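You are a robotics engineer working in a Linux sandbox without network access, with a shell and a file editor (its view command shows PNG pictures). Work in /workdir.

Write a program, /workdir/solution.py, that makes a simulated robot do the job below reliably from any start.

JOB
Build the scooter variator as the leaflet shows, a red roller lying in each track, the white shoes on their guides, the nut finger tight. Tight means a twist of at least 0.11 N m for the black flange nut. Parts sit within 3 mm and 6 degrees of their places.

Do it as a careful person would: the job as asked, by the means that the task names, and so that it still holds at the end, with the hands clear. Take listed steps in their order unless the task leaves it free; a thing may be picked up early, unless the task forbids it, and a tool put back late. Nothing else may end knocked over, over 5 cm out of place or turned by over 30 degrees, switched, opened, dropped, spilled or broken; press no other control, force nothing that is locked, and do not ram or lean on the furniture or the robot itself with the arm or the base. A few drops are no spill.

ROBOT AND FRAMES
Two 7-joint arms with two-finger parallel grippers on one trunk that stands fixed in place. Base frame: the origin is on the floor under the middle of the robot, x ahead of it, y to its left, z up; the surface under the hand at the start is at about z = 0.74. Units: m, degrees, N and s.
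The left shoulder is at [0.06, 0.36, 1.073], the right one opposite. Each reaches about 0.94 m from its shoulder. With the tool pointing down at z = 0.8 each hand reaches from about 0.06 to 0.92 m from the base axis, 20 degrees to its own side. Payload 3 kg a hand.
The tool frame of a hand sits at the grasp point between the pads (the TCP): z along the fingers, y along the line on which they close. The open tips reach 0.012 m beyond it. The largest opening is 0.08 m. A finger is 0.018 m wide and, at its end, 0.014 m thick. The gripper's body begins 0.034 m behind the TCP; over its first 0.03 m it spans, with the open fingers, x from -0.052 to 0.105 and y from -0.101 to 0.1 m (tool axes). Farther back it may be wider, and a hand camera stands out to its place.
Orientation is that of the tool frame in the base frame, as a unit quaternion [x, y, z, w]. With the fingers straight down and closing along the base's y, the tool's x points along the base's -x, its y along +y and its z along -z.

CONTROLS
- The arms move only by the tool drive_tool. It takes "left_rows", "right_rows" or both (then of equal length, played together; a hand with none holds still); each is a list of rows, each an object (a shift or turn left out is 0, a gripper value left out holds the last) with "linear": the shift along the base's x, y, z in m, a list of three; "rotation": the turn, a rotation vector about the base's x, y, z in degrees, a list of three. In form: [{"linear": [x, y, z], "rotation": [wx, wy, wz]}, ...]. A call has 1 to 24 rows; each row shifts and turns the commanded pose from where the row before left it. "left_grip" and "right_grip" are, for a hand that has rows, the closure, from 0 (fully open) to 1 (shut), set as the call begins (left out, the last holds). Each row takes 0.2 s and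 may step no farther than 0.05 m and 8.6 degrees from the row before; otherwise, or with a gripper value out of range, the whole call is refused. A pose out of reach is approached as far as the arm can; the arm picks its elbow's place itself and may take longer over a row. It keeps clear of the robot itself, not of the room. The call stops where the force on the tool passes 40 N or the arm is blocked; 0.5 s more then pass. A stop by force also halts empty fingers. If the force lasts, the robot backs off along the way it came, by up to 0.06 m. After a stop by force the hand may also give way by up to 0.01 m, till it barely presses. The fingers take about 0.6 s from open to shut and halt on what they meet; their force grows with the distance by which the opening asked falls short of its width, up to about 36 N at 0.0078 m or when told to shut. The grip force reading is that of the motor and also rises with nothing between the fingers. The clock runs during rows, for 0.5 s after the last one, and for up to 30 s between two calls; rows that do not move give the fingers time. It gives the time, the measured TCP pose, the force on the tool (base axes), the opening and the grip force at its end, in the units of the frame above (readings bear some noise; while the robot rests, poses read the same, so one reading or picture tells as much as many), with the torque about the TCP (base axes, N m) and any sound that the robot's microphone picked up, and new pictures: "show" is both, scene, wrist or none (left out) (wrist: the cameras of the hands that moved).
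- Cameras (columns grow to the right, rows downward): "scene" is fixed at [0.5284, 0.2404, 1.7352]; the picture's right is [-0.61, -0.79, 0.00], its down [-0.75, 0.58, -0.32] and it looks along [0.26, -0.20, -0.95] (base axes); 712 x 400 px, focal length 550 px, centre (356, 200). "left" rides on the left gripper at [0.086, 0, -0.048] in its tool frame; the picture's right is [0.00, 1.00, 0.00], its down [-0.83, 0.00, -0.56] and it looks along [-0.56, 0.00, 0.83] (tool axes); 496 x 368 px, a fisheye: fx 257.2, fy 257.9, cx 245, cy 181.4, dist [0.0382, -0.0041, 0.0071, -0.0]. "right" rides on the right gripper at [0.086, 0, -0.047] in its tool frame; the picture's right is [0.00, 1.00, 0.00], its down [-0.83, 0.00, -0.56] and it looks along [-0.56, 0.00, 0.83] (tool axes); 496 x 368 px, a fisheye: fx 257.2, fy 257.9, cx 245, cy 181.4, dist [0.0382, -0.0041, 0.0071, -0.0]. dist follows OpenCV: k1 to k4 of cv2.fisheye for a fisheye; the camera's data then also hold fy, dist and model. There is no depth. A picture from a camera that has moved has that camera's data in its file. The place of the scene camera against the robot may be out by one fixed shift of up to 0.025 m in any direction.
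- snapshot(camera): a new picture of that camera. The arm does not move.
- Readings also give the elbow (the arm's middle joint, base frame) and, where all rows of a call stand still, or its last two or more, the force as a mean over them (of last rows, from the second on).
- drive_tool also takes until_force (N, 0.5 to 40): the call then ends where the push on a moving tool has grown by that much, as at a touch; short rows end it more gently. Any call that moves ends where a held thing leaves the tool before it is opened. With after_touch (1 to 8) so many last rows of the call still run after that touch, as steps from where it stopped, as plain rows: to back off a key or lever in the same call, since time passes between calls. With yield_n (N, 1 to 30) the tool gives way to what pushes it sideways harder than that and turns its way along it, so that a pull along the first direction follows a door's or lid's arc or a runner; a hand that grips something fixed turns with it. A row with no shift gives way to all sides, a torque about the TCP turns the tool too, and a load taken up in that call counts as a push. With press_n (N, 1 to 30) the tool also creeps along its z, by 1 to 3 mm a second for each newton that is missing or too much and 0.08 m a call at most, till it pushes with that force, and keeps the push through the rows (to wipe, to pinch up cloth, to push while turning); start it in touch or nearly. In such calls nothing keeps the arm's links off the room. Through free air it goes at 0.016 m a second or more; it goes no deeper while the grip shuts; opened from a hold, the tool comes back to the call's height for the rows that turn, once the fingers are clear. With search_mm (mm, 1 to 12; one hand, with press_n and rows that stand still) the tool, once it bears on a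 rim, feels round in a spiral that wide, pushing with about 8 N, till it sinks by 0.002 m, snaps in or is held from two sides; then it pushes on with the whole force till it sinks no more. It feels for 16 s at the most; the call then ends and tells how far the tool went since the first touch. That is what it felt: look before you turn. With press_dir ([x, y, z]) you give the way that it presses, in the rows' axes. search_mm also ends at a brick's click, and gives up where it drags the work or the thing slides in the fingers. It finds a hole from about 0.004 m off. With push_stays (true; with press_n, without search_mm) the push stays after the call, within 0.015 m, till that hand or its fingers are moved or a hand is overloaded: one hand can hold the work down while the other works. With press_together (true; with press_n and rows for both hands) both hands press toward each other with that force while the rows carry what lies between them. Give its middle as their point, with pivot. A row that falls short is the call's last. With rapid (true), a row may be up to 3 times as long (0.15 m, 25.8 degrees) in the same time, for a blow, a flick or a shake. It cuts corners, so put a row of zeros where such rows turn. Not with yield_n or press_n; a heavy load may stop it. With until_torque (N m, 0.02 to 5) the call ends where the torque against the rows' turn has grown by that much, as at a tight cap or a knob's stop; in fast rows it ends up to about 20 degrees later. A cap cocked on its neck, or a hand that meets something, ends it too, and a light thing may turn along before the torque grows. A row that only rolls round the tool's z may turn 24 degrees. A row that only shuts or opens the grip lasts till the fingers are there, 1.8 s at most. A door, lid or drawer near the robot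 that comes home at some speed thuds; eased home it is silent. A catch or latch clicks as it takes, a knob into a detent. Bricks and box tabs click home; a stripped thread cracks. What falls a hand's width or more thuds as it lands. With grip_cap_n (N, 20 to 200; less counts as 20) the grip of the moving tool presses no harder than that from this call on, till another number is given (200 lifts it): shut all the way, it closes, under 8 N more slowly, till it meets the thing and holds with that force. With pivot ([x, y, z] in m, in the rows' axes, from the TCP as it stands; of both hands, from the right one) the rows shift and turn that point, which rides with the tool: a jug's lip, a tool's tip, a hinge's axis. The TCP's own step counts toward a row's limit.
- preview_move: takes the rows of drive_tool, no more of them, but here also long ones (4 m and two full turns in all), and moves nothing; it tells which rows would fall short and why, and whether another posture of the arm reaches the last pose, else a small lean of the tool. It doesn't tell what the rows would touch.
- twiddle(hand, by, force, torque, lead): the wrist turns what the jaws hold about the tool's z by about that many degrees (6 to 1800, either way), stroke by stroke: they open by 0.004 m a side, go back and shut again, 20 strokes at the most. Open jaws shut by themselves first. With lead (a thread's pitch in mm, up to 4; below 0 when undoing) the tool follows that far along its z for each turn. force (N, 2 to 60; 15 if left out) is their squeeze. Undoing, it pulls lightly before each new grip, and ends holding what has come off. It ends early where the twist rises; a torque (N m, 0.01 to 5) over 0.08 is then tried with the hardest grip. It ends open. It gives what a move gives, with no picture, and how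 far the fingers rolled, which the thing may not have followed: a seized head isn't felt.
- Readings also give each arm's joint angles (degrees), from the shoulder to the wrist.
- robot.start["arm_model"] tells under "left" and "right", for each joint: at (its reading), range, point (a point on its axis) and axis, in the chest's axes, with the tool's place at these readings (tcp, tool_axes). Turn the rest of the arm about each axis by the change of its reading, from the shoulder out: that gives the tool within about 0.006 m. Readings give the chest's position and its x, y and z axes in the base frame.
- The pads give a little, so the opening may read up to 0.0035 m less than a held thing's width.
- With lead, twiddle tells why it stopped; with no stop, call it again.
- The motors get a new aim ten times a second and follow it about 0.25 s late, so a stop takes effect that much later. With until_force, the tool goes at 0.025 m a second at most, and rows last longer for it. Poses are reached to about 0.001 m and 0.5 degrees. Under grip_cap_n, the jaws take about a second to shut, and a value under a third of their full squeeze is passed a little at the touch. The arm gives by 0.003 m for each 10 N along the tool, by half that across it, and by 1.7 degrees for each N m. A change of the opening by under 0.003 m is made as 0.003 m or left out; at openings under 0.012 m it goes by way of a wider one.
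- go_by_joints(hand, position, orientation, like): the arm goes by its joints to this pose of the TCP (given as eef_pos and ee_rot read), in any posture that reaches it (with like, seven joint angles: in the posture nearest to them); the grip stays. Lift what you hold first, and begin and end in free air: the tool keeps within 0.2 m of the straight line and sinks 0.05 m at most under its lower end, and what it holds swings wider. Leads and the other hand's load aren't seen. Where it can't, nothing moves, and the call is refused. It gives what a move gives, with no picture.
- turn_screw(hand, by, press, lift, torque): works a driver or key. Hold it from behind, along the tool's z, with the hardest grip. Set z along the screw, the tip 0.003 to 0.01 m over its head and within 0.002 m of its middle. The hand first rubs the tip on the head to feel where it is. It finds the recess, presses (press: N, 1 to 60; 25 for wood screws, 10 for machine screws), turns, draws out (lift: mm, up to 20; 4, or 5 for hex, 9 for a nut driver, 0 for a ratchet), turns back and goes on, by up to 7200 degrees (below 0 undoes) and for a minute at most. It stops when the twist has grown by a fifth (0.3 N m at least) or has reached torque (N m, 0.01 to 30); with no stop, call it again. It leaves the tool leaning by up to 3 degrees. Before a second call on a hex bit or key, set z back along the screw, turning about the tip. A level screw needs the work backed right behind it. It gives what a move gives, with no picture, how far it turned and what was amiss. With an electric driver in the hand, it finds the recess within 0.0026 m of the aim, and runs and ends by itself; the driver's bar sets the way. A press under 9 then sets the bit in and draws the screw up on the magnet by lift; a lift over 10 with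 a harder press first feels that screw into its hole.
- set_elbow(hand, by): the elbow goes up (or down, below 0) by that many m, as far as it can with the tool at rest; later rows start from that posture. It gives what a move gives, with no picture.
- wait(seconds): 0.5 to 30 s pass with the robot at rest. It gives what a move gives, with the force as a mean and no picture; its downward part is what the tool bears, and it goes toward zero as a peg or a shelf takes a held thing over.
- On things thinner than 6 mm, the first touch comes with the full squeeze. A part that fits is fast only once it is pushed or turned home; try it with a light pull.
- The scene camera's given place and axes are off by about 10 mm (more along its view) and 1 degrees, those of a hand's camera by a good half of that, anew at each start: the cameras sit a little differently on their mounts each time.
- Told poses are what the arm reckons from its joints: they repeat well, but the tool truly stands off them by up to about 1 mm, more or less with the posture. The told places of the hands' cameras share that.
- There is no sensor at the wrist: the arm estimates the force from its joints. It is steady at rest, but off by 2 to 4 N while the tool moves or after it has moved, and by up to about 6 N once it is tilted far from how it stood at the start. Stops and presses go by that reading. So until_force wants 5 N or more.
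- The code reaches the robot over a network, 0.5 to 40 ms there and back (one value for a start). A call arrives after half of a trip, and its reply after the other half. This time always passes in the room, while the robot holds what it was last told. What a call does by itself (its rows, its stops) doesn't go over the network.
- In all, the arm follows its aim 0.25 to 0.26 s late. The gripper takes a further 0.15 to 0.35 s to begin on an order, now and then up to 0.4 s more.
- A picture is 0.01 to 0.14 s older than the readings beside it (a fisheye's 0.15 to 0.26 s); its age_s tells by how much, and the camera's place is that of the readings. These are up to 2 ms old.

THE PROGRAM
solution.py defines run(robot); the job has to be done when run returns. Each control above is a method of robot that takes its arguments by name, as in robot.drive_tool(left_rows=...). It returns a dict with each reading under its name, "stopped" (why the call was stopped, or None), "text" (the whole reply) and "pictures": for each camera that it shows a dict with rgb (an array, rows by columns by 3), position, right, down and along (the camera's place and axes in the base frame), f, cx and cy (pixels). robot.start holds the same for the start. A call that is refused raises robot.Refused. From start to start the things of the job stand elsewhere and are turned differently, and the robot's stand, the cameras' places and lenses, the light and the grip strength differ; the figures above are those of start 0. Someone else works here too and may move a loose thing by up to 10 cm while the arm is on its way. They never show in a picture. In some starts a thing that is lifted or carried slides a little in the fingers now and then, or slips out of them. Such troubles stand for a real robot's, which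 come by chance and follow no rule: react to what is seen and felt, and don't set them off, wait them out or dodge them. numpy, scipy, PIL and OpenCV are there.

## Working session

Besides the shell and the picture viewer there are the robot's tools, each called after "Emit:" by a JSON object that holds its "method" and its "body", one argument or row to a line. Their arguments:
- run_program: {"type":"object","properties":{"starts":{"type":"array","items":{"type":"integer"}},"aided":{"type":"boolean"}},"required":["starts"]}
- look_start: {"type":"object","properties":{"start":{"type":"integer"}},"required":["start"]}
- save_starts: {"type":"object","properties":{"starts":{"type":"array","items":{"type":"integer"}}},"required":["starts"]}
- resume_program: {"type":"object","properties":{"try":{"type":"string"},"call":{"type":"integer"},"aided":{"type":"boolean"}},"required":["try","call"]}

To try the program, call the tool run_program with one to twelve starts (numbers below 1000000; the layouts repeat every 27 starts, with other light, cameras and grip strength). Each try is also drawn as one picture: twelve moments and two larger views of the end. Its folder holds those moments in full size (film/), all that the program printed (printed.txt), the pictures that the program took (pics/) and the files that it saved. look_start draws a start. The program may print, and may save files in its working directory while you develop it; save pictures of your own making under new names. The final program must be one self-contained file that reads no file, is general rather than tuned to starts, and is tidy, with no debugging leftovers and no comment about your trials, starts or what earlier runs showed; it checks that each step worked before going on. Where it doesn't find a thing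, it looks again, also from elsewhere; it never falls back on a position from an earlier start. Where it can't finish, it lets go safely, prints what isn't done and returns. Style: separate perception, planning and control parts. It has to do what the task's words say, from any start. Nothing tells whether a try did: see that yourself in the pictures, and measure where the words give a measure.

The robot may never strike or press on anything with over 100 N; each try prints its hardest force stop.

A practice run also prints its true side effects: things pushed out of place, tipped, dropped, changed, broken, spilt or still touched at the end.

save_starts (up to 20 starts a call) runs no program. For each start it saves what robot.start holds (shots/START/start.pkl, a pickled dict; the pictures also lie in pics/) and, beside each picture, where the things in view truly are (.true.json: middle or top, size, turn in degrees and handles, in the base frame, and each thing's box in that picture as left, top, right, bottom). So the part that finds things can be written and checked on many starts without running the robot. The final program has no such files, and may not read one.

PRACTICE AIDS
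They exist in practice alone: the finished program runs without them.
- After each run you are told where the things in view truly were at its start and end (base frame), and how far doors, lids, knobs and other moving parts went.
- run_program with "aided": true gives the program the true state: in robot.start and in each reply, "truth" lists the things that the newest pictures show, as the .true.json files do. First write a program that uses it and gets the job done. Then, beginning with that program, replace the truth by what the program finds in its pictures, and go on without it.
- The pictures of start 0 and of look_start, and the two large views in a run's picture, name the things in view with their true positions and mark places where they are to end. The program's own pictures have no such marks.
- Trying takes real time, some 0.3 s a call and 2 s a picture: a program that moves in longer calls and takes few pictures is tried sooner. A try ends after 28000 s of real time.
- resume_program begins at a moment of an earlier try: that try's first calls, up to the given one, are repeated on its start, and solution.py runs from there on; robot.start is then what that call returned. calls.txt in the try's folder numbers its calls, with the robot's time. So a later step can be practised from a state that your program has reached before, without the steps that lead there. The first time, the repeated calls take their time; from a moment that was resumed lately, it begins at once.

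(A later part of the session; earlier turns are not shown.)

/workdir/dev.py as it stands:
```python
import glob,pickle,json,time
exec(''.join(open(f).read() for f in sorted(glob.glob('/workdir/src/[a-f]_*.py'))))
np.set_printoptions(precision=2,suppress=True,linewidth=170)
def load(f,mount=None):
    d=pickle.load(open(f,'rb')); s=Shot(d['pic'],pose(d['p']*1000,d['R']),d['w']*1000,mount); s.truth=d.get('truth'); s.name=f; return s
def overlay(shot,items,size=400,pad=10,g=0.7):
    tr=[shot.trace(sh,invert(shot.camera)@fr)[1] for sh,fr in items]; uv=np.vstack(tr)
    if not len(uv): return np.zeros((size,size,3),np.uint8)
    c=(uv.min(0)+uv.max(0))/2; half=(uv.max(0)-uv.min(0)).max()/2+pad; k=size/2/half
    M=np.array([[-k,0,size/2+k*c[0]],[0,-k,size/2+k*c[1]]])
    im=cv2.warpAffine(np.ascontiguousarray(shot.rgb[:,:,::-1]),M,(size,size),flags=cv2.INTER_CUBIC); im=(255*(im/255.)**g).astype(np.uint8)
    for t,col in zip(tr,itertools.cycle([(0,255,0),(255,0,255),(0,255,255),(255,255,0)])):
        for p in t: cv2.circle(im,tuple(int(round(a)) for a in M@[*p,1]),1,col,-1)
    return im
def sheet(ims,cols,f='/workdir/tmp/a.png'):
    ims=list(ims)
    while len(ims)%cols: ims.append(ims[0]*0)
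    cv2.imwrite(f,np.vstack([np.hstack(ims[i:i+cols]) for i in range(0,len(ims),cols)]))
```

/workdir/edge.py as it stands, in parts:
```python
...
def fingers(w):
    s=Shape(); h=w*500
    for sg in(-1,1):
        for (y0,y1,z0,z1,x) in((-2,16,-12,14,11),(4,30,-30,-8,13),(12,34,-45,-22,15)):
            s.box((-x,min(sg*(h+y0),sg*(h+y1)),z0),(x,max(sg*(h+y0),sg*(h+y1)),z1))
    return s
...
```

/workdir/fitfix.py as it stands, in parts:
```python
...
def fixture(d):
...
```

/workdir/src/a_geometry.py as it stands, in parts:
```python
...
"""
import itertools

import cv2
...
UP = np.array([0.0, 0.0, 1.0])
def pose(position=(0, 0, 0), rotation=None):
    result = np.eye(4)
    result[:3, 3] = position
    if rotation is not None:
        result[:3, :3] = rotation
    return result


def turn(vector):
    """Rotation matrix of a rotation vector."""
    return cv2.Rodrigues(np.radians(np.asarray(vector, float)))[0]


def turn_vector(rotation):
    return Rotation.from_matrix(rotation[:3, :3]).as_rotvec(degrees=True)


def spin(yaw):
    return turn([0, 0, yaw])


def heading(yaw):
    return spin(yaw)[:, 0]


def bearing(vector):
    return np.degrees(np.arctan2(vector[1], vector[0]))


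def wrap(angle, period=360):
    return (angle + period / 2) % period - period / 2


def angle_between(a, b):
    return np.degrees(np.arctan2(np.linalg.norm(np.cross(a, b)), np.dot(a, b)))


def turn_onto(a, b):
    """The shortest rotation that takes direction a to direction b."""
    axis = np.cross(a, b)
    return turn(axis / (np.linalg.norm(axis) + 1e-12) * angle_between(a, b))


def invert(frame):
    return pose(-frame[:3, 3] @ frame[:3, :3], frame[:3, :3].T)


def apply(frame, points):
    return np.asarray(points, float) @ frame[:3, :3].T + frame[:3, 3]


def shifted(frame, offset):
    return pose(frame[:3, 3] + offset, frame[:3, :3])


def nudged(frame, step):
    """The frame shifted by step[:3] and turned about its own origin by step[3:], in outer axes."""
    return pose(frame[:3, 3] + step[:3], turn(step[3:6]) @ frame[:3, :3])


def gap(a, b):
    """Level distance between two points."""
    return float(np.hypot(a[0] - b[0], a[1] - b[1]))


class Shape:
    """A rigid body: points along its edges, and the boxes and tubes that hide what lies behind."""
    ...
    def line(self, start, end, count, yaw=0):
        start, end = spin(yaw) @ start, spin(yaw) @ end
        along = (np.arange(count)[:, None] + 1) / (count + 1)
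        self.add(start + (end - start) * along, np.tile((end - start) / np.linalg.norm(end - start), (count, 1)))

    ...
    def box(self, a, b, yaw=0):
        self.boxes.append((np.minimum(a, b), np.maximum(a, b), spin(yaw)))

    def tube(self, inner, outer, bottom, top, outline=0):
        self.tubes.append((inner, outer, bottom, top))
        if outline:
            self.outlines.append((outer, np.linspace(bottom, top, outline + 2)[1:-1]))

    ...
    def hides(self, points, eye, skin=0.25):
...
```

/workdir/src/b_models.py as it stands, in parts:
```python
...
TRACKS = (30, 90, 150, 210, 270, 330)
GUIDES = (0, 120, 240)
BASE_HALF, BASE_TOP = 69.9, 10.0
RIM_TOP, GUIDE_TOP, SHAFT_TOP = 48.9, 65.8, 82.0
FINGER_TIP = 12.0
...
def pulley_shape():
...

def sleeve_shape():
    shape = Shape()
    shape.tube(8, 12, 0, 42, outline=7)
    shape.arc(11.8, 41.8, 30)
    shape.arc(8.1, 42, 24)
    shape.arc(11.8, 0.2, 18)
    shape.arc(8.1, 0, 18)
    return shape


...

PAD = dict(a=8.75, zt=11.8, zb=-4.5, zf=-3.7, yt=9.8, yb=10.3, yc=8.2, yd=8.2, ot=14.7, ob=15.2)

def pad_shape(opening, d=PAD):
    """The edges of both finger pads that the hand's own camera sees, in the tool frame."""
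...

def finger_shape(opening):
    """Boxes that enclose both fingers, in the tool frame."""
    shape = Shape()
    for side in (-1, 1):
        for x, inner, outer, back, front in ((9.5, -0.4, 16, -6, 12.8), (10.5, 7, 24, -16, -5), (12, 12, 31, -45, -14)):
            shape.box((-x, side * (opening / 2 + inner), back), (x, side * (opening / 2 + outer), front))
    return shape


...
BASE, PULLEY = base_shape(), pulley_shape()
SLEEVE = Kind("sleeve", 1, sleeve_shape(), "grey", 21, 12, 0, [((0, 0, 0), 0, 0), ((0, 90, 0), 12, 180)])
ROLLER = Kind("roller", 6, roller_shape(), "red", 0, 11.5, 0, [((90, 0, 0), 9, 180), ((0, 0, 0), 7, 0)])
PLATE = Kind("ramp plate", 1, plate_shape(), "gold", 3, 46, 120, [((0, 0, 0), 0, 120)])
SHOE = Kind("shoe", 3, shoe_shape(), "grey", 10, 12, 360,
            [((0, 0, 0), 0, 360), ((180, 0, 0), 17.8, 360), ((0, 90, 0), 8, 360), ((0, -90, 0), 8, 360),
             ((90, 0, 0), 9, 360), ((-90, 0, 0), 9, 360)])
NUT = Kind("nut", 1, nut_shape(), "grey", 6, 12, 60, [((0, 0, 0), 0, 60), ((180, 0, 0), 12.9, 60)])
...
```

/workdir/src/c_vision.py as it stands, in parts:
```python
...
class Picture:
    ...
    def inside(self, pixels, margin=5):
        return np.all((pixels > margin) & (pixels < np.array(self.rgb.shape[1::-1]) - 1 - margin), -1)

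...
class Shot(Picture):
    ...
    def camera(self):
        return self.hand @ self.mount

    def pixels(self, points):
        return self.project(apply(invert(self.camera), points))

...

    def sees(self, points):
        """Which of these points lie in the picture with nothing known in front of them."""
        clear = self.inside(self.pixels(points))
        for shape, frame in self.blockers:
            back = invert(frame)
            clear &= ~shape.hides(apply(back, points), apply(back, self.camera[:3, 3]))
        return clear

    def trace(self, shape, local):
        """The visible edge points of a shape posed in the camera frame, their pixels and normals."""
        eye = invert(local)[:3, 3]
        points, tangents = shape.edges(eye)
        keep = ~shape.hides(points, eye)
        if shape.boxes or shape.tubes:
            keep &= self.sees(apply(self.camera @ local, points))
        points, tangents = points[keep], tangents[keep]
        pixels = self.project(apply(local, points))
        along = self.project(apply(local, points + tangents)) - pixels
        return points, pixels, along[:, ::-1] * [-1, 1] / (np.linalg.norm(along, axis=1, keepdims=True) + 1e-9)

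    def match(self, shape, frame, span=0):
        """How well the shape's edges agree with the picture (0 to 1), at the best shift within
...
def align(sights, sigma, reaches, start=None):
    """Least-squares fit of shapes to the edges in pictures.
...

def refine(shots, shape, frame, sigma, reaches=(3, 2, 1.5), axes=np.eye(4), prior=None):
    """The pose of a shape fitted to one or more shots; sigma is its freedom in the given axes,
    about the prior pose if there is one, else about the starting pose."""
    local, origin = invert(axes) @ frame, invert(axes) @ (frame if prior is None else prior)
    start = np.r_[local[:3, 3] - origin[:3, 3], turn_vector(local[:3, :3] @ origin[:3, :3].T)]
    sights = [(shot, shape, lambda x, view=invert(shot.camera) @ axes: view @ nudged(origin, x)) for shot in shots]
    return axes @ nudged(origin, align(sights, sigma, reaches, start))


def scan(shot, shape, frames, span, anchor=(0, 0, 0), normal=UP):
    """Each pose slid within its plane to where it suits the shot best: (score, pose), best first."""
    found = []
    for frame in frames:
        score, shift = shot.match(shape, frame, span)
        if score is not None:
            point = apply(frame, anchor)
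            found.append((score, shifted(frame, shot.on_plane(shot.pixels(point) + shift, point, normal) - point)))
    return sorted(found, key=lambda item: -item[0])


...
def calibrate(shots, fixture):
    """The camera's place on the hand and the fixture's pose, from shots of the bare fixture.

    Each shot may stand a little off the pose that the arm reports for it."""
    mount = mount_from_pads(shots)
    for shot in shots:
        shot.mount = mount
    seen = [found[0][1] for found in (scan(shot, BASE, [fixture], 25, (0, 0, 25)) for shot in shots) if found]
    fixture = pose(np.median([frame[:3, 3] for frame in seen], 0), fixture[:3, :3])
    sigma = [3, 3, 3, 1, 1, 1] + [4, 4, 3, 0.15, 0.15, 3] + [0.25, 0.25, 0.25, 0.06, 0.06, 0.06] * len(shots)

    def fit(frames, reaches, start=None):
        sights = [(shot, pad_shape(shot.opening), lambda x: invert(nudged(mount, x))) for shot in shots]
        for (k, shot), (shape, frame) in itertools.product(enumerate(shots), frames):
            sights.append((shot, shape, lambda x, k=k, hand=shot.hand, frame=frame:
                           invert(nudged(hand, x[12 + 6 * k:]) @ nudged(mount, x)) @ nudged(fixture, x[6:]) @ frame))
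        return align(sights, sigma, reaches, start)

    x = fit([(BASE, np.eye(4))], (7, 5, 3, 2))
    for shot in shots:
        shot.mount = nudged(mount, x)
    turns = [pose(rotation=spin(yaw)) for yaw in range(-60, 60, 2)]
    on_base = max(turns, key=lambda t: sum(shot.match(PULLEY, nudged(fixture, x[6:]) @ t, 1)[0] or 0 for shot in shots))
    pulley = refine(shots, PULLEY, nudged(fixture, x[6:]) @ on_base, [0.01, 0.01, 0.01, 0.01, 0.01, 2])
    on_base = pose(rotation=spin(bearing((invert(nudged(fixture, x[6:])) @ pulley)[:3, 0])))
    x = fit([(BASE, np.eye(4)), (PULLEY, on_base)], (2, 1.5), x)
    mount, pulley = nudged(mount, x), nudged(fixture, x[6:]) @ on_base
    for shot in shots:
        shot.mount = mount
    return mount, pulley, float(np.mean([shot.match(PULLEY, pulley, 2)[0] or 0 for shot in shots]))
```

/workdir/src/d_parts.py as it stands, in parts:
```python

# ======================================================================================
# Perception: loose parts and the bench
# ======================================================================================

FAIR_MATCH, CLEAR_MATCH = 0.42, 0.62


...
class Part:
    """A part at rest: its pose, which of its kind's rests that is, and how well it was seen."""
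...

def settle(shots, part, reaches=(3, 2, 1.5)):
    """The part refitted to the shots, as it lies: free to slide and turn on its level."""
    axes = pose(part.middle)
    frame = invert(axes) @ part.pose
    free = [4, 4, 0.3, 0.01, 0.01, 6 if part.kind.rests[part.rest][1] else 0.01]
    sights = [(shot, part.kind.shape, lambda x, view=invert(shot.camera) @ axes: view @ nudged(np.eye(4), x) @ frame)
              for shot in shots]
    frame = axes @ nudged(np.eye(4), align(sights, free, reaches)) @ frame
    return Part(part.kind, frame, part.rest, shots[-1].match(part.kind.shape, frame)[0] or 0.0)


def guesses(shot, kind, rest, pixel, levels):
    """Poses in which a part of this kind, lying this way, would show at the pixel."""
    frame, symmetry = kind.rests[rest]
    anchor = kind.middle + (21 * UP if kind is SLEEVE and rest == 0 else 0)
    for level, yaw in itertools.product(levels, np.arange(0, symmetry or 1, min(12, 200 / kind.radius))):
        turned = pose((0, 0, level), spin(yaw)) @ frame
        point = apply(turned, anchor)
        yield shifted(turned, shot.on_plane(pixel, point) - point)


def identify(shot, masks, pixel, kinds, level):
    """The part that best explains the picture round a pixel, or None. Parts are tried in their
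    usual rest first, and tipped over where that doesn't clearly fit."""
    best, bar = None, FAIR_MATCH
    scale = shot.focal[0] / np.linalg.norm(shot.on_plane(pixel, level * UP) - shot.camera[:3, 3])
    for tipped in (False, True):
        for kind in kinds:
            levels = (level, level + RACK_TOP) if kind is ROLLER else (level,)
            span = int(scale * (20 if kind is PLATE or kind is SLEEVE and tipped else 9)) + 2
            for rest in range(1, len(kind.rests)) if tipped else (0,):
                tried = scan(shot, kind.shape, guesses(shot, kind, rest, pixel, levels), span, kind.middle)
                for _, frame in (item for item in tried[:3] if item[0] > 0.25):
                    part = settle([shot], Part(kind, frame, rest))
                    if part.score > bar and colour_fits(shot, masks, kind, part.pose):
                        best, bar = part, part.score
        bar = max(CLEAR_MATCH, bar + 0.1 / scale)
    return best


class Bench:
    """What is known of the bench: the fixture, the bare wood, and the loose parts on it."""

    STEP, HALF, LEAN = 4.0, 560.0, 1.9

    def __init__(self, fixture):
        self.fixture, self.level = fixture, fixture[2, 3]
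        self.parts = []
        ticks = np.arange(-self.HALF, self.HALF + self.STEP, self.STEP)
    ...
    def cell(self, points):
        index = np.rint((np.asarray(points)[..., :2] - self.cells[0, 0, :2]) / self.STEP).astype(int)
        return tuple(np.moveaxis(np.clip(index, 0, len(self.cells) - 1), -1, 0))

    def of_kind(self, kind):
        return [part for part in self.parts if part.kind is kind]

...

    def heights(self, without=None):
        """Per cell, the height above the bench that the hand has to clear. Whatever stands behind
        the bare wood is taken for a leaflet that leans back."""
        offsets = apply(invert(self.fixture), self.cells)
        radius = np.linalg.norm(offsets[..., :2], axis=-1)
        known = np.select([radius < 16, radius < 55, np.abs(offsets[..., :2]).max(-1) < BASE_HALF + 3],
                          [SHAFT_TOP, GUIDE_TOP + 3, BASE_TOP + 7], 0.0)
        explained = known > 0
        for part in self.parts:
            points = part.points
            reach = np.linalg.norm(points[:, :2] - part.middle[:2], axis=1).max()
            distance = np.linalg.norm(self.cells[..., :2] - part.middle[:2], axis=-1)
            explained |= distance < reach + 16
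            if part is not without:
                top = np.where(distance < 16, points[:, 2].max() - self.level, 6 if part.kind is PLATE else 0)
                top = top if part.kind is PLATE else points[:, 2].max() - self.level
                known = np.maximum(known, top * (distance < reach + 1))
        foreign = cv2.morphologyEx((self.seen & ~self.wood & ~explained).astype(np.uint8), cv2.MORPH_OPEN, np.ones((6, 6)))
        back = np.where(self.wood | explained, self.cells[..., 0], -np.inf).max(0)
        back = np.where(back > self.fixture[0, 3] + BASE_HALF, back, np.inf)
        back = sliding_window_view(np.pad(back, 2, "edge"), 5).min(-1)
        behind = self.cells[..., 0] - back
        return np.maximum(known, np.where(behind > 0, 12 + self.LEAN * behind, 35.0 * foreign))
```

```bash
cd /workdir; python - <<'E'
s=open('src/b_models.py').read()
i=s.index('PAD = dict'); j=s.index('def finger_shape')
s=s[:i]+'''def pad_shape(opening):
    """The edges of both finger pads that the hand's own camera sees, in the tool frame."""
    shape = Shape()
    front, back, half = 10.2, -5.35, 8.5
    for side in (-1, 1):
        def corner(x, y, z):
            return x, side * (opening / 2 + y), z
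        shape.line(corner(half, 1, front), corner(half, 9.4, front), 7)
        shape.line(corner(half, 9.4, front), corner(half, 9.5, back), 10)
        shape.line(corner(half, 8, back), corner(-half, 8, back), 6)
        shape.line(corner(-half, 1, back), corner(-half, 9, back), 6)
        shape.line(corner(half, 14.35, front), corner(half, 14.45, back), 6)
    return shape


'''+s[j:]
open('src/b_models.py','w').write(s)
s=open('src/c_vision.py').read()
s=s.replace('''    mount, pulley = nudged(mount, x), nudged(fixture, x[6:]) @ on_base
    for shot in shots:
        shot.mount = mount
    return mount, pulley, float(np.mean([shot.match(PULLEY, pulley, 2)[0] or 0 for shot in shots]))
''','''    mount, base = nudged(mount, x), nudged(fixture, x[6:])
    for shot in shots:
        shot.mount = mount
    score = np.mean([shot.match(PULLEY, base @ on_base, 2)[0] or 0 for shot in shots])
    return mount, base, base @ on_base, score
''').replace('''"""The camera's place on the hand and the fixture's pose, from shots of the bare fixture.
''','''"""From shots of the bare fixture: the camera's place on the hand, the poses of the base and
    of the pulley, and how well they fit.
''')
open('src/c_vision.py','w').write(s)
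E
cat > t10.py <<'E'
from dev import *
cals={}
touch={1:753.4,2:752.2,4:752.5,6:752.4,10:752.0,12:752.1}
for st in touch:
  for side in 'LR':
    shots=[load(f'runs/006_start{st}/{side}{k}.pkl') for k in range(5 if side=='L' else 4)]
    t=shots[0].mount
    for s in shots: s.hand=s.told@invert(t); s.mount=t
    m,b,fx,sc=calibrate(shots,pose((790,52,742),spin(1))); cals[st,side]=m,fx
    print(st,side,fx[:3,3],turn_vector(fx),'%.2f'%sc,'rot',turn_vector(m[:3,:3]@t[:3,:3].T),'tip %.1f'%(touch[st]-fx[2,3]))
pickle.dump(cals,open('tmp/cals.pkl','wb'))
E
python t10.py
```

```text
1 L [785.23  61.26 741.51] [ 0.05 -0.06  0.11] 0.83 rot [-0.13 -0.38 -0.07] tip 11.9
1 R [784.59  60.32 740.41] [0.08 0.04 0.03] 0.77 rot [-0.15 -0.18  0.15] tip 13.0
2 L [784.73  59.05 740.56] [-0.04  0.05 -0.01] 0.81 rot [-0.2   0.1  -0.23] tip 11.6
2 R [784.48  60.89 741.13] [-0.    0.06  0.02] 0.77 rot [-0.44  0.07 -0.03] tip 11.1
4 L [785.32  60.48 740.27] [0.12 0.14 0.16] 0.79 rot [-0.52  0.29  0.02] tip 12.2
4 R [784.66  61.04 739.4 ] [-0.01  0.09  0.31] 0.76 rot [ 0.37  0.09 -0.34] tip 13.1
6 L [785.34  59.2  740.15] [-0.04  0.02  0.04] 0.81 rot [ 0.14 -0.04 -0.1 ] tip 12.3
6 R [784.17  60.35 739.85] [-0.13  0.05  0.22] 0.80 rot [ 0.28 -0.2  -0.5 ] tip 12.6
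10 L [783.78  59.98 739.97] [-0.02  0.1   0.01] 0.80 rot [ 0.11 -0.39 -0.43] tip 12.0
10 R [785.18  59.36 739.58] [-0.03  0.04 -0.05] 0.79 rot [ 0.34 -0.47 -0.01] tip 12.4
12 L [785.64  61.03 740.24] [ 0.   -0.01  0.02] 0.83 rot [-0.14 -0.23 -0.41] tip 11.9
12 R [784.92  60.19 739.93] [-0.01 -0.    0.09] 0.77 rot [ 0.91 -0.12  0.15] tip 12.2
```

```bash
cd /workdir; python - <<'E'
s=open('src/c_vision.py').read()
i=s.index('def refine('); j=s.index('def scan(')
s=s[:i]+'''def refine(shots, shape, frame, axes, sigma, reaches=(3, 2, 1.5)):
    """The pose of a shape fitted to the shots; sigma is its freedom along and about the given axes."""
    local = invert(axes) @ frame
    sights = [(shot, shape, lambda x, view=invert(shot.camera) @ axes: view @ nudged(np.eye(4), x) @ local)
              for shot in shots]
    return axes @ nudged(np.eye(4), align(sights, sigma, reaches)) @ local


'''+s[j:]
s=s.replace('''    pulley = refine(shots, PULLEY, nudged(fixture, x[6:]) @ on_base, [0.01, 0.01, 0.01, 0.01, 0.01, 2])
''','''    pulley = nudged(fixture, x[6:]) @ on_base
    pulley = refine(shots, PULLEY, pulley, pulley, [FIXED] * 5 + [2])
''')
s=s.replace('''    def sees(self, points):
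        """Which of these points lie in the picture with nothing known in front of them."""
        clear = self.inside(self.pixels(points))
        for shape, frame in self.blockers:
            back = invert(frame)
            clear &= ~shape.hides(apply(back, points), apply(back, self.camera[:3, 3]))
        return clear
''','''    def sees(self, points, own=None):
        """Which of these points lie in the picture with nothing known, but their own shape, in front of them."""
        clear = self.inside(self.pixels(points))
        for shape, frame in self.blockers:
            if shape is not own:
                back = invert(frame)
                clear &= ~shape.hides(apply(back, points), apply(back, self.camera[:3, 3]))
        return clear
''').replace("keep &= self.sees(apply(self.camera @ local, points))","keep &= self.sees(apply(self.camera @ local, points), shape)")
s=s.replace('''# ======================================================================================


class Picture:''','''# ======================================================================================

FIXED = 0.01


class Picture:''')
open('src/c_vision.py','w').write(s)

s=open('src/d_parts.py').read()
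i=s.index('def settle('); j=s.index('def guesses(')
s=s[:i]+'''def settle(shot, part):
    """The part refitted to the shot, as it lies: free to slide and turn on its level."""
    freedom = [4, 4, 0.3, FIXED, FIXED, 6 if part.kind.rests[part.rest][1] else FIXED]
    frame = refine([shot], part.kind.shape, part.pose, pose(part.middle), freedom)
    return Part(part.kind, frame, part.rest, shot.match(part.kind.shape, frame)[0] or 0.0)


'''+s[j:]
s=s.replace("settle([shot], ","settle(shot, ")
s=s.replace('''class Bench:''','''def in_hand(shot, kind, expected):
    """The pose of a held part in the tool frame, and how well it fits. It may have slid or
    swivelled between the pads since it was at the expected pose."""
    axes = shot.hand @ pose((0, 0, 7))
    start = shot.hand @ expected

    def score(frame, span=0):
        return shot.match(kind.shape, frame, span)[0] or 0.0

    steady = refine([shot], kind.shape, start, axes, [1.0, 0.25, 0.4, 0.4, 1.0, 0.7])
    swivels = (0,) if kind is ROLLER else range(-24, 25, 6)
    slides = [axes @ pose((x, 0, z), turn((0, swivel, 0))) @ invert(axes) @ start
              for x in np.arange(-6, 6.1, 1.5) for z in np.arange(-3, 9.1, 1.5) for swivel in swivels]
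    slides = sorted(slides, key=lambda frame: -score(frame, 1))[:4]
    slid = max((refine([shot], kind.shape, frame, axes, [3, 0.25, 3, 0.5, 5, 1]) for frame in slides), key=score)
    best = slid if score(slid) > score(steady) + 0.04 else steady
    return invert(shot.hand) @ best, score(best)


class Bench:''')
open('src/d_parts.py','w').write(s)

s=open('src/b_models.py').read()
s=s.replace('''def sleeve_shape():''','''def fixture_shape(base_yaw):
    """Pulley and base as one, in the pulley's frame."""
    shape = pulley_shape()
    for yaw, z in itertools.product(base_yaw + np.arange(0, 360, 90), (0.5, BASE_TOP)):
        shape.line((BASE_HALF, -BASE_HALF, z), (BASE_HALF, BASE_HALF, z), 16, yaw)
    shape.box((-BASE_HALF, -BASE_HALF, 0), (BASE_HALF, BASE_HALF, BASE_TOP), base_yaw)
    shape.tube(0, 52, 15, 25)
    return shape


def sleeve_shape():''')
open('src/b_models.py','w').write(s)
E
cat > src/e_plan.py <<'E'

# ======================================================================================
# Planning: reach, clearance, grasps and ways
# ======================================================================================

DOWN = np.diag([-1.0, 1.0, -1.0])
NEVER = np.inf


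def tool(position, yaw, tilt=0, toward=0):
    """A tool pose: fingers down, turned by yaw, then tilted so that they point toward a heading."""
    return pose(position, turn(-tilt * heading(toward + 90)) @ spin(yaw) @ DOWN)


def backed(frame, distance):
    """The tool pose drawn back along its fingers."""
    return frame @ pose((0, 0, -distance))


def lowest_tip(frame):
    return frame[2, 3] + FINGER_TIP * frame[2, 2] - 9 * abs(frame[2, 0])


def hand_points(opening):
    """Points all over the side of the hand that can meet something, in the tool frame."""
    def grid(xs, ys, zs):
        return np.array(list(itertools.product(xs, ys, zs)), float)
    points = [grid(np.linspace(-52, 105, 20), np.linspace(-101, 101, 25), [-34]),
              grid([-52, 105], np.linspace(-101, 101, 13), [-64, -94]),
              grid(np.linspace(-52, 105, 10), [-101, 101], [-64, -94])]
    for x, inner, outer, z in ((9, 0, 14.5, FINGER_TIP), (9, 0, 14.5, -4), (10, 14, 24, -6), (12, 24, 31, -16)):
        for side in (-1, 1):
            points.append(grid(np.linspace(-x, x, 5), side * (opening / 2 + np.linspace(inner, outer, 4)), [z]))
    return np.vstack(points)


class Reach:
    """What one arm can reach, and the way its tool takes between two poses."""

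    WRIST, OFFSET, EASY, LIMIT = 207.0, 88.0, 696.0, 711.0

    def __init__(self, side, chest):
        self.side = side
        sign = 1 if side == "left" else -1
        self.shoulder = chest + (60, 360 * sign, 0)
        self.mid_roll = -45 * sign

    def stretch(self, frame):
        arm = frame[:3, 3] - self.WRIST * frame[:3, 2] - self.shoulder
        along = arm @ frame[:3, 2]
        return np.hypot(along, np.linalg.norm(arm - along * frame[:3, 2]) - self.OFFSET)

    def split(self, frame):
        """The tool's lean as a turn vector, its yaw as the wrist would wind to it, and how far
        that is from the middle of the wrist's range."""
        lean = turn_onto(-UP, frame[:3, 2])
        middle = bearing(frame[:3, 3] - self.shoulder) + self.mid_roll
        roll = wrap(bearing(-(lean.T @ frame[:3, 0])) - middle)
        return turn_vector(lean), middle + roll, abs(roll)

    def cost(self, frame):
        stretch = self.stretch(frame)
        if stretch > self.LIMIT:
            return NEVER
        roll = self.split(frame)[2]
        return NEVER if roll > 154 else (max(0, stretch - self.EASY) / 6) ** 2 + (max(0, roll - 130) / 20) ** 2

    def way(self, start, end, stride=35, swing=8):
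        """Poses from start (left out) to end, a row apart."""
        (lean_a, yaw_a, _), (lean_b, yaw_b, _) = self.split(start), self.split(end)
        shift = end[:3, 3] - start[:3, 3]
        count = int(max(np.linalg.norm(shift) / stride, (abs(yaw_b - yaw_a) + np.linalg.norm(lean_b - lean_a)) / swing)) + 1
        return [pose(start[:3, 3] + shift * t, turn(lean_a + (lean_b - lean_a) * t) @ spin(yaw_a + (yaw_b - yaw_a) * t) @ DOWN)
                for t in np.arange(1, count + 1) / count]


class Room:
    """The free space over the bench, leaving out the part that is being handled."""

    def __init__(self, bench, without=None):
        self.bench = bench
        self.tight = bench.level + bench.heights(without)
        self.loose = cv2.dilate(self.tight, np.ones((5, 5)))

    def headroom(self, frame, points, loose=False):
        points = apply(frame, points)
        return np.min(points[:, 2] - (self.loose if loose else self.tight)[self.bench.cell(points)])

    def cost(self, frame, points):
        if self.headroom(frame, points) < 1.5:
            return NEVER
        return 0.2 * np.clip(6 - self.headroom(frame, points, True), 0, 10)

    def route(self, reach, start, end, points):
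        """Poses to pass from start to end: up, across and down, as far as that is needed."""
        def raised(frame, z):
            return shifted(frame, max(0, z - frame[2, 3]) * UP)
        lower = min(start[2, 3], end[2, 3])
        for z in np.arange(lower, lower + 260, 12):
            across = [raised(start, z)] + reach.way(raised(start, z), raised(end, z), 12, 5)
            if all(self.headroom(frame, points, True) > 14 for frame in across):
                break
        return [raised(start, z), raised(end, z), end]


class Grasp:
    """A way to hold a part: the tool's pose about the vertical through the part's middle.

    tips is the height of the finger tips over the part's middle, offset the distance by which the
    part sits toward the camera, tilt the turn that lifts the camera and cant the one that lifts a finger."""

    def __init__(self, part, yaw, width, tips, tilt=0, cant=0, offset=0):
        self.kind, self.yaw, self.width, self.tips = part.kind, yaw, width, tips
        self.tilt, self.cant, self.offset = tilt, cant, offset
        self.opening = width + (12 if part.kind is not PLATE else 10)
        self.rest_yaw = self._yaw_of(part)
        self.aim_at(part)

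    @staticmethod
    def _yaw_of(part):
        return bearing((part.pose[:3, :3] @ part.kind.rests[part.rest][0][:3, :3].T)[:, 0])

    def aim_at(self, part):
        """Sets the tool's pose for the part as it now lies, and the part's pose in the shut hand."""
        symmetry = part.kind.rests[part.rest][1]
        turned = wrap(self._yaw_of(part) - self.rest_yaw, symmetry) if symmetry else 0
        square = pose(rotation=spin(self.yaw + turned) @ DOWN @ turn((0, self.tilt, 0)))
        square[:3, 3] = part.middle - apply(square, (self.offset, 0, 5))
        square[2, 3] += part.middle[2] + self.tips - lowest_tip(square)
        self.held = invert(square) @ part.pose
        pivot = pose(part.middle, square[:3, :3])
        self.pose = pivot @ pose(rotation=turn((self.cant, 0, 0))) @ invert(pivot) @ square


def grasps(part, fitting):
    """The ways to hold a part. For fitting, only those that leave its lower portion free to go in."""
    kind, yaw = part.kind, Grasp._yaw_of(part)
    tilts = (0, 6, -6, 12, -12, 18, -18) if fitting else (0, 8, -8, 16, -16, 24, 30, 36, 42)
    if kind is ROLLER:
        for flip, offset, cant in itertools.product((0, 180), (-5, 5) if fitting else (0,), (0, 4, -4, 8, -8, 12, -12)):
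            yield Grasp(part, yaw + flip, 14, 2.5 if fitting else -3, 0, cant, offset)
        return
    if kind is SHOE:
        sides = [(yaw + flip, 18, 0.5) for flip in (0, 180)] + [(yaw + flip, 16, -3) for flip in (90, 270) if not fitting]
    elif kind is NUT:
        sides = [(yaw + flip, 17, -2.5) for flip in range(0, 360, 60)]
    else:
        sides = [(any_yaw, 24, 9 if kind is SLEEVE else 2.5) for any_yaw in range(0, 360, 15)]
    for (side, width, tips), tilt in itertools.product(sides, tilts):
        if not (fitting and kind is NUT and tilt):
            yield Grasp(part, side, width, tips, tilt)


class Seat:
    """A part's place in the variator, in the pulley's frame.

    entry is the height over the seat at which the part is clear of the rest, floor the lowest
    level to which the finger tips may go there."""

    def __init__(self, kind, yaw=0):
        self.kind, self.yaw = kind, yaw
        position, rotation, self.entry, self.floor = {
            SLEEVE: ((0, 0, 12), (0, 0, 0), SHAFT_TOP - 12, 47.0),
            ROLLER: ((27.5, 0, 38.5), (90, 0, 0), 20.0, 49.6),
            PLATE: ((0, 0, 54), (0, 0, 0), SHAFT_TOP - 54, 0.0),
            SHOE: ((40.1, 0, 50.3), (0, 0, 0), GUIDE_TOP - 50.3, 0.0),
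            NUT: ((0, 0, 69), (0, 0, 0), SHAFT_TOP - 69, 0.0)}[kind]
        self.pose = pose(rotation=spin(yaw)) @ pose(position, turn(rotation))

    def equals(self):
        """The turns of the part, in its own frame, that leave it just as well seated."""
        if self.kind is ROLLER:
            return [turn((flip, 0, 0)) @ spin(yaw) for flip in (0, 180) for yaw in range(0, 360, 3)]
        return [spin(yaw) for yaw in range(0, 360, self.kind.period or 15)]

    def tool_pose(self, fixture, equal, held):
        """Where the tool lets the part go."""
        frame = fixture @ self.pose @ pose(rotation=equal) @ invert(held)
        return shifted(frame, max(0, fixture[2, 3] + self.floor - lowest_tip(frame)) * UP)

    def cost(self, fixture, frame):
        """How ill a tool pose suits this seat."""
        local = invert(fixture @ pose(rotation=spin(self.yaw))) @ frame
        tilt = angle_between(local[:3, 2], -UP)
        if self.kind is ROLLER:
            return tilt / 5 + 0.5 * (local[0, 0] < 0) if tilt < 13 and apply(local, (0, 0, 9))[0] < 25 else NEVER
        if self.kind is SHOE:
            return 3.0 * (local[0, 0] < 0)
        return 0.5 * (1 + frame[0, 0])


class Planner:
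    """Chooses grasps, and places to set a part down within the fitting hand's reach."""

    def __init__(self, bench, fitter, helper):
        self.bench, self.fitter, self.helper = bench, fitter, helper

    @staticmethod
    def picks(reach, room, part, fitting):
        """(cost, grasp) for all grasps that this arm can make, best first."""
        found = []
        for grasp in grasps(part, fitting):
            cost = reach.cost(grasp.pose) + abs(grasp.tilt) / 12 + abs(grasp.cant) / 4
            if cost < NEVER:
                points = hand_points(grasp.opening)
                cost += max(room.cost(backed(grasp.pose, back), points) for back in (0, 12, 24))
            if cost < NEVER:
                found.append((cost, grasp))
        return sorted(found, key=lambda item: item[0])

    def seating(self, room, seat, held):
        """(cost, equal): the best of the seat's equal turns for a part held this way."""
        fixture, best = self.bench.fixture, (NEVER, None)
        body = hand_points(0)[:-160]
        for equal in seat.equals():
            frame = seat.tool_pose(fixture, equal, held)
            cost = seat.cost(fixture, frame)
            if cost < best[0]:
                cost += self.fitter.cost(frame)
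            if cost < best[0]:
                cost += room.cost(frame, body)
            if cost < best[0]:
                best = cost, equal
        return best

    def fitting(self, part, seat, room=None):
        """(cost, grasp) with which the fitting hand can take the part straight to its seat."""
        room, best = room or Room(self.bench, part), (NEVER, None)
        if part.rest == 0:
            for cost, grasp in self.picks(self.fitter, room, part, True)[:16]:
                if cost < best[0]:
                    cost += self.seating(room, seat, grasp.held)[0]
                if cost < best[0]:
                    best = cost, grasp
        return best

    def spots(self, room, part):
        """Free places on the bench where the fitting hand works at ease, the nearest first."""
        bench = self.bench
        size = 2 * int((part.kind.radius + 30) / bench.STEP) + 1
        disc = cv2.getStructuringElement(cv2.MORPH_ELLIPSE, (size, size))
        free = cv2.erode(((bench.wood | bench.under(part)) & (room.tight < bench.level + 1)).astype(np.uint8), disc) > 0
        places = [place for place in bench.cells[::5, ::5][free[::5, ::5]]
                  if self.fitter.stretch(tool(place + 15 * UP, 0)) < Reach.EASY - 15 and gap(place, bench.fixture[:3, 3]) > 125]
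        return sorted(places, key=lambda place: gap(place, part.middle))

    def ferrying(self, part, seat):
        """(reach, grasp, pose): which arm moves the part, how, and to where, so that it can be fitted from there."""
        room = Room(self.bench, part)
        picks = sorted(((cost, reach, grasp) for reach in (self.helper, self.fitter)
                        for cost, grasp in self.picks(reach, room, part, False)[:6]), key=lambda item: item[0])
        best = NEVER, None
        for rank, place in enumerate(self.spots(room, part)[:40:2]):
            for yaw in (0, 40, -40, 90, -90, 180):
                base_cost = rank / 10 + abs(yaw) / 90
                if not picks or base_cost + picks[0][0] > best[0]:
                    continue
                rest = part.kind.rests[0][0]
                goal = pose(rotation=spin(yaw + Grasp._yaw_of(part))) @ rest
                goal[:3, 3] += place
                move = goal @ invert(part.pose)
                cost, reach, grasp = min(((cost + reach.cost(move @ grasp.pose) + room.cost(move @ grasp.pose, hand_points(grasp.opening)),
                                           reach, grasp) for cost, reach, grasp in picks), key=lambda item: item[0])
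                if base_cost + cost < best[0]:
                    cost += base_cost + self.fitting(Part(part.kind, goal), seat, room)[0]
                    if cost < best[0]:
                        best = cost, (reach, grasp, goal)
            if best[0] < NEVER and rank >= 4:
                break
        return best[1]
E
python - <<'E'
s=open('/workdir/src/e_plan.py').read()
s=s.replace("def hand_points(opening):","@functools.lru_cache(maxsize=None)\ndef hand_points(opening):")
open('/workdir/src/e_plan.py','w').write(s)
s=open('/workdir/src/a_geometry.py').read()
s=s.replace("import itertools\n","import functools\nimport itertools\n")
open('/workdir/src/a_geometry.py','w').write(s)
s=open('/workdir/src/d_parts.py').read()
s=s.replace('''    def heights(self''','''    def under(self, part):
        """The cells that a part hides, or may hide in a slanting view."""
        return np.linalg.norm(self.cells[..., :2] - part.middle[:2], axis=-1) < part.kind.radius + 16

    def heights(self''')
open('/workdir/src/d_parts.py','w').write(s)
E
cat > t11.py <<'E'
from dev import *
NAME={'pulley sleeve':SLEEVE,'ramp plate':PLATE,'red roller weight':ROLLER,'white guide shoe':SHOE,'black flange nut':NUT}
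L,R=Reach('left',np.array([0,0,1073.])),Reach('right',np.array([0,0,1073.]))
def world(st):
    B=Bench(pose((785,60,740))); B.wood=(B.cells[...,0]>570)&(B.cells[...,0]<(925 if st==4 else 980))&(B.cells[...,1]<470); B.wood|=(B.cells[...,0]>570)&(B.cells[...,0]<1000)&(B.cells[...,1]<-40); B.seen[:]=True
    T={}
    for f in glob.glob(f'shots/{st}/**/*.true.json',recursive=True):
        j=json.load(open(f)); j=j if isinstance(j,list) else j.get('things',j)
        for t in j:
            if t['name'] in NAME: T[tuple(t['centre'])]=t
    for c,t in T.items():
        k=NAME[t['name']]; yaw=t['yaw']+{PLATE:90,NUT:30}.get(k,0)
        B.parts.append(Part(k,pose((c[0]*1e3,c[1]*1e3,748 if k is ROLLER else 740),spin(yaw))@k.rests[0][0]))
    return B
if __name__=='__main__':
  for st in range(14):
    B=world(st); P=Planner(B,L,R); out=[]; t0=time.time()
    for seat in [Seat(SLEEVE)]+[Seat(ROLLER,y) for y in TRACKS]+[Seat(PLATE)]+[Seat(SHOE,y) for y in GUIDES]+[Seat(NUT)]:
        ps=B.of_kind(seat.kind)
        if not ps: out.append('missing'); continue
        (c,g),p=min(((P.fitting(p,seat),p) for p in ps),key=lambda a:a[0][0])
        if g: out.append('%s:%.1f'%(seat.kind.name[:2],c))
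        else:
            f=P.ferrying(p,seat)
            out.append('%s>%s'%(seat.kind.name[:2],'NONE(%d,%d)'%tuple(p.middle[:2]) if not f else '%s%d/%d(%d,%d)'%(f[0].side[0],f[1].tilt,f[0].stretch(f[1].pose),*f[2][:2,3])))
        B.parts.remove(p)
    print(st,'%.0fs'%(time.time()-t0),' '.join(out))
E
python t11.py
```

```text
0 3s sl:0.4 ro:1.6 ro:0.0 ro:0.0 ro:1.0 ro:3.4 ro:4.1 ra>r24/686(665,-80) sh:4.2 sh>r0/538(625,-140) sh>r0/603(625,-140) nu>r30/695(665,-80)
1 4s sl>r0/663(665,-60) ro:1.6 ro:1.0 ro:1.4 ro:2.0 ro:2.1 ro:4.1 ra>r42/701(685,220) sh:1.2 sh>r0/593(625,-140) sh>r0/534(625,-140) nu>r0/669(645,-120)
2 4s sl:0.5 ro:1.6 ro:0.0 ro:0.0 ro:1.3 ro:3.9 ro:4.1 ra>r8/696(665,-80) sh>r0/591(645,-120) sh>r0/645(645,-120) sh>r0/632(625,-140) nu>r0/581(625,-140)
3 3s sl:0.4 ro:1.6 ro:0.0 ro:0.0 ro:1.1 ro:3.4 ro:4.1 ra>NONE(831,-164) sh:1.2 sh:0.5 sh>r0/574(625,-140) nu>r42/699(685,-60)
4 3s sl:0.4 ro:1.6 ro:0.0 ro:0.0 ro:3.0 ro:5.1 ro:5.1 ra>r30/678(705,220) sh:1.2 sh>r0/662(665,-80) sh>r0/494(625,-140) nu>r0/625(625,-140)
5 3s sl:0.5 ro:1.6 ro:0.0 ro:0.0 ro:1.3 ro:3.4 ro:4.1 ra>NONE(854,-76) sh:1.2 sh>r0/604(645,-120) sh>r0/651(645,-120) nu>r0/696(645,-120)
6 3s sl:0.4 ro:1.6 ro:0.0 ro:0.0 ro:1.1 ro:3.4 ro:3.5 ra>r16/690(665,220) sh:1.2 sh>r0/662(645,-120) sh>r0/574(625,-140) nu>r-16/697(665,-80)
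7 3s sl:0.4 ro:1.6 ro:0.0 ro:0.0 ro:1.3 ro:3.4 ro:4.1 ra>NONE(836,-170) sh:1.2 sh>r0/560(625,-140) sh>r-8/701(645,-120) nu>r0/664(645,-120)
8 3s sl:4.9 ro:1.6 ro:0.0 ro:0.0 ro:1.3 ro:3.4 ro:4.1 ra>r36/673(705,220) sh:1.2 sh>r0/647(645,-120) sh>r0/570(625,-140) nu>r24/688(665,-60)
9 3s sl:0.4 ro:1.6 ro:0.0 ro:0.0 ro:1.1 ro:3.4 ro:4.1 ra>NONE(838,-74) sh:3.0 sh>r30/691(645,-120) sh>r0/655(645,-120) nu>r0/677(645,-120)
10 3s sl:0.4 ro:1.6 ro:0.0 ro:0.0 ro:1.4 ro:4.1 ro:4.1 ra>r42/708(705,220) sh:1.2 sh:2.6 sh>r0/542(625,-140) nu>r0/602(645,-120)
11 4s sl:0.4 ro:1.6 ro:0.0 ro:0.0 ro:1.3 ro:3.4 ro:4.1 ra>r16/684(665,-80) sh>r0/634(645,-120) sh>r0/700(625,-140) sh>r0/554(625,-140) nu>r30/695(685,-60)
12 4s sl:0.5 ro:1.6 ro:0.0 ro:0.0 ro:1.3 ro:3.4 ro:4.1 ra>r30/696(665,-80) sh>r0/685(645,-60) sh>r0/592(645,-120) sh>r-8/683(645,-120) nu>r0/689(665,-80)
13 4s sl:0.4 ro:1.6 ro:1.0 ro:1.0 ro:2.0 ro:2.1 ro:4.1 ra>NONE(849,-114) sh:1.2 sh>r0/639(645,-120) sh>r0/592(625,-140) nu>r24/699(665,-80)
```

```bash
cd /workdir; python - <<'E'
s=open('src/e_plan.py').read()
i=s.index('    def spots(')
s=s[:i]+'''    def spots(self, room, part):
        """(cost, place) for free places on the bench within the fitting hand's reach, best first."""
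        bench = self.bench
        bare = (bench.wood | bench.under(part)) & (room.tight < bench.level + 1)
        margin = cv2.distanceTransform(bare.astype(np.uint8), cv2.DIST_L2, 5) * bench.STEP - part.kind.radius
        found = [(gap(place, part.middle) / 150 + max(0, 45 - free) / 20, place)
                 for place, free in zip(bench.cells[::4, ::4].reshape(-1, 3), margin[::4, ::4].ravel())
                 if free > 12 and self.fitter.stretch(tool(place + 15 * UP, 0)) < Reach.EASY]
        return sorted(found, key=lambda item: item[0])

    def ferrying(self, part, seat):
        """(reach, grasp, pose): which arm moves the part, how, and to where, so that it can be fitted from there."""
        room = Room(self.bench, part)
        picks = {}
        for reach in (self.helper, self.fitter):
            for cost, grasp in self.picks(reach, room, part, False):
                picks.setdefault((reach.side, grasp.tilt, grasp.width), (cost, reach, grasp))
        picks = sorted(picks.values(), key=lambda item: item[0])[:8]
        best = NEVER, None
        for (way_cost, place), yaw in itertools.product(self.spots(room, part), (0, 40, -40, 90, -90, 180)):
            goal = pose(place, spin(yaw + Grasp._yaw_of(part))) @ part.kind.rests[0][0]
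            move, options = goal @ invert(part.pose), []
            for cost, reach, grasp in picks:
                cost += way_cost + abs(yaw) / 90
                if cost + 1 < best[0]:
                    cost += reach.cost(move @ grasp.pose)
                if cost + 1 < best[0]:
                    options.append((cost + room.cost(move @ grasp.pose, hand_points(grasp.opening)), reach, grasp))
            cost, reach, grasp = min(options, key=lambda item: item[0], default=(NEVER, None, None))
            if cost + 1 < best[0]:
                cost += self.fitting(Part(part.kind, goal), seat, room)[0]
                if cost < best[0]:
                    best = cost, (reach, grasp, goal)
        return best[1]
'''
open('src/e_plan.py','w').write(s)
E
python t11.py | sed 's/ro:[0-9.]* //g'
```

```text
0 4s sl:0.4 ra>r24/692(673,-100) sh:4.2 sh>r0/538(641,-148) sh>r0/603(641,-148) nu>r30/695(689,-84)
1 4s sl>r0/663(657,-36) ra>r42/701(705,204) sh:1.2 sh>r0/593(657,-132) sh>r0/534(641,-148) nu>r0/669(657,-132)
2 4s sl:0.5 ra>r-8/696(657,-84) sh>r0/591(657,-132) sh>r0/645(689,-84) sh>r0/632(641,-148) nu>r0/581(641,-148)
3 3s sl:0.4 ra>r-8/690(641,-52) sh:1.2 sh:0.5 sh>r0/574(641,-148) nu>r42/699(689,-84)
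4 3s sl:0.4 ra>r30/685(689,220) sh:1.2 sh>r0/662(689,-84) sh>r0/494(641,-148) nu>r0/625(641,-148)
5 3s sl:0.5 ra>NONE(854,-76) sh:1.2 sh>r0/604(657,-132) sh>r0/651(657,-132) nu>r0/696(657,-132)
6 4s sl:0.4 ra>r16/694(689,-68) sh:1.2 sh>r0/662(657,-132) sh>r0/574(641,-148) nu>r24/692(657,-132)
7 4s sl:0.4 ra>r-8/693(657,-52) sh:1.2 sh>r0/560(641,-148) sh>r-8/701(657,-132) nu>r0/664(657,-132)
8 4s sl:4.9 ra>r30/680(673,220) sh:1.2 sh>r0/647(689,-84) sh>r0/570(641,-148) nu>r24/688(657,-132)
9 3s sl:0.4 ra>NONE(838,-74) sh:3.0 sh>r30/691(673,-100) sh>r0/655(689,-84) nu>r0/677(657,-132)
10 3s sl:0.4 ra>r42/708(705,220) sh:1.2 sh:2.6 sh>r0/542(641,-148) nu>r0/602(657,-132)
11 4s sl:0.4 ra>r16/684(673,-100) sh>r0/634(657,-132) sh>r0/700(689,-84) sh>r0/554(641,-148) nu>r30/695(705,-68)
12 4s sl:0.5 ra>r30/696(657,-84) sh>r0/685(673,-84) sh>r0/592(657,-132) sh>r-8/683(657,-132) nu>r0/689(673,-100)
13 4s sl:0.4 ra>r16/697(657,-68) sh:1.2 sh>r0/639(689,-84) sh>r0/592(641,-148) nu>r24/699(689,-84)
```

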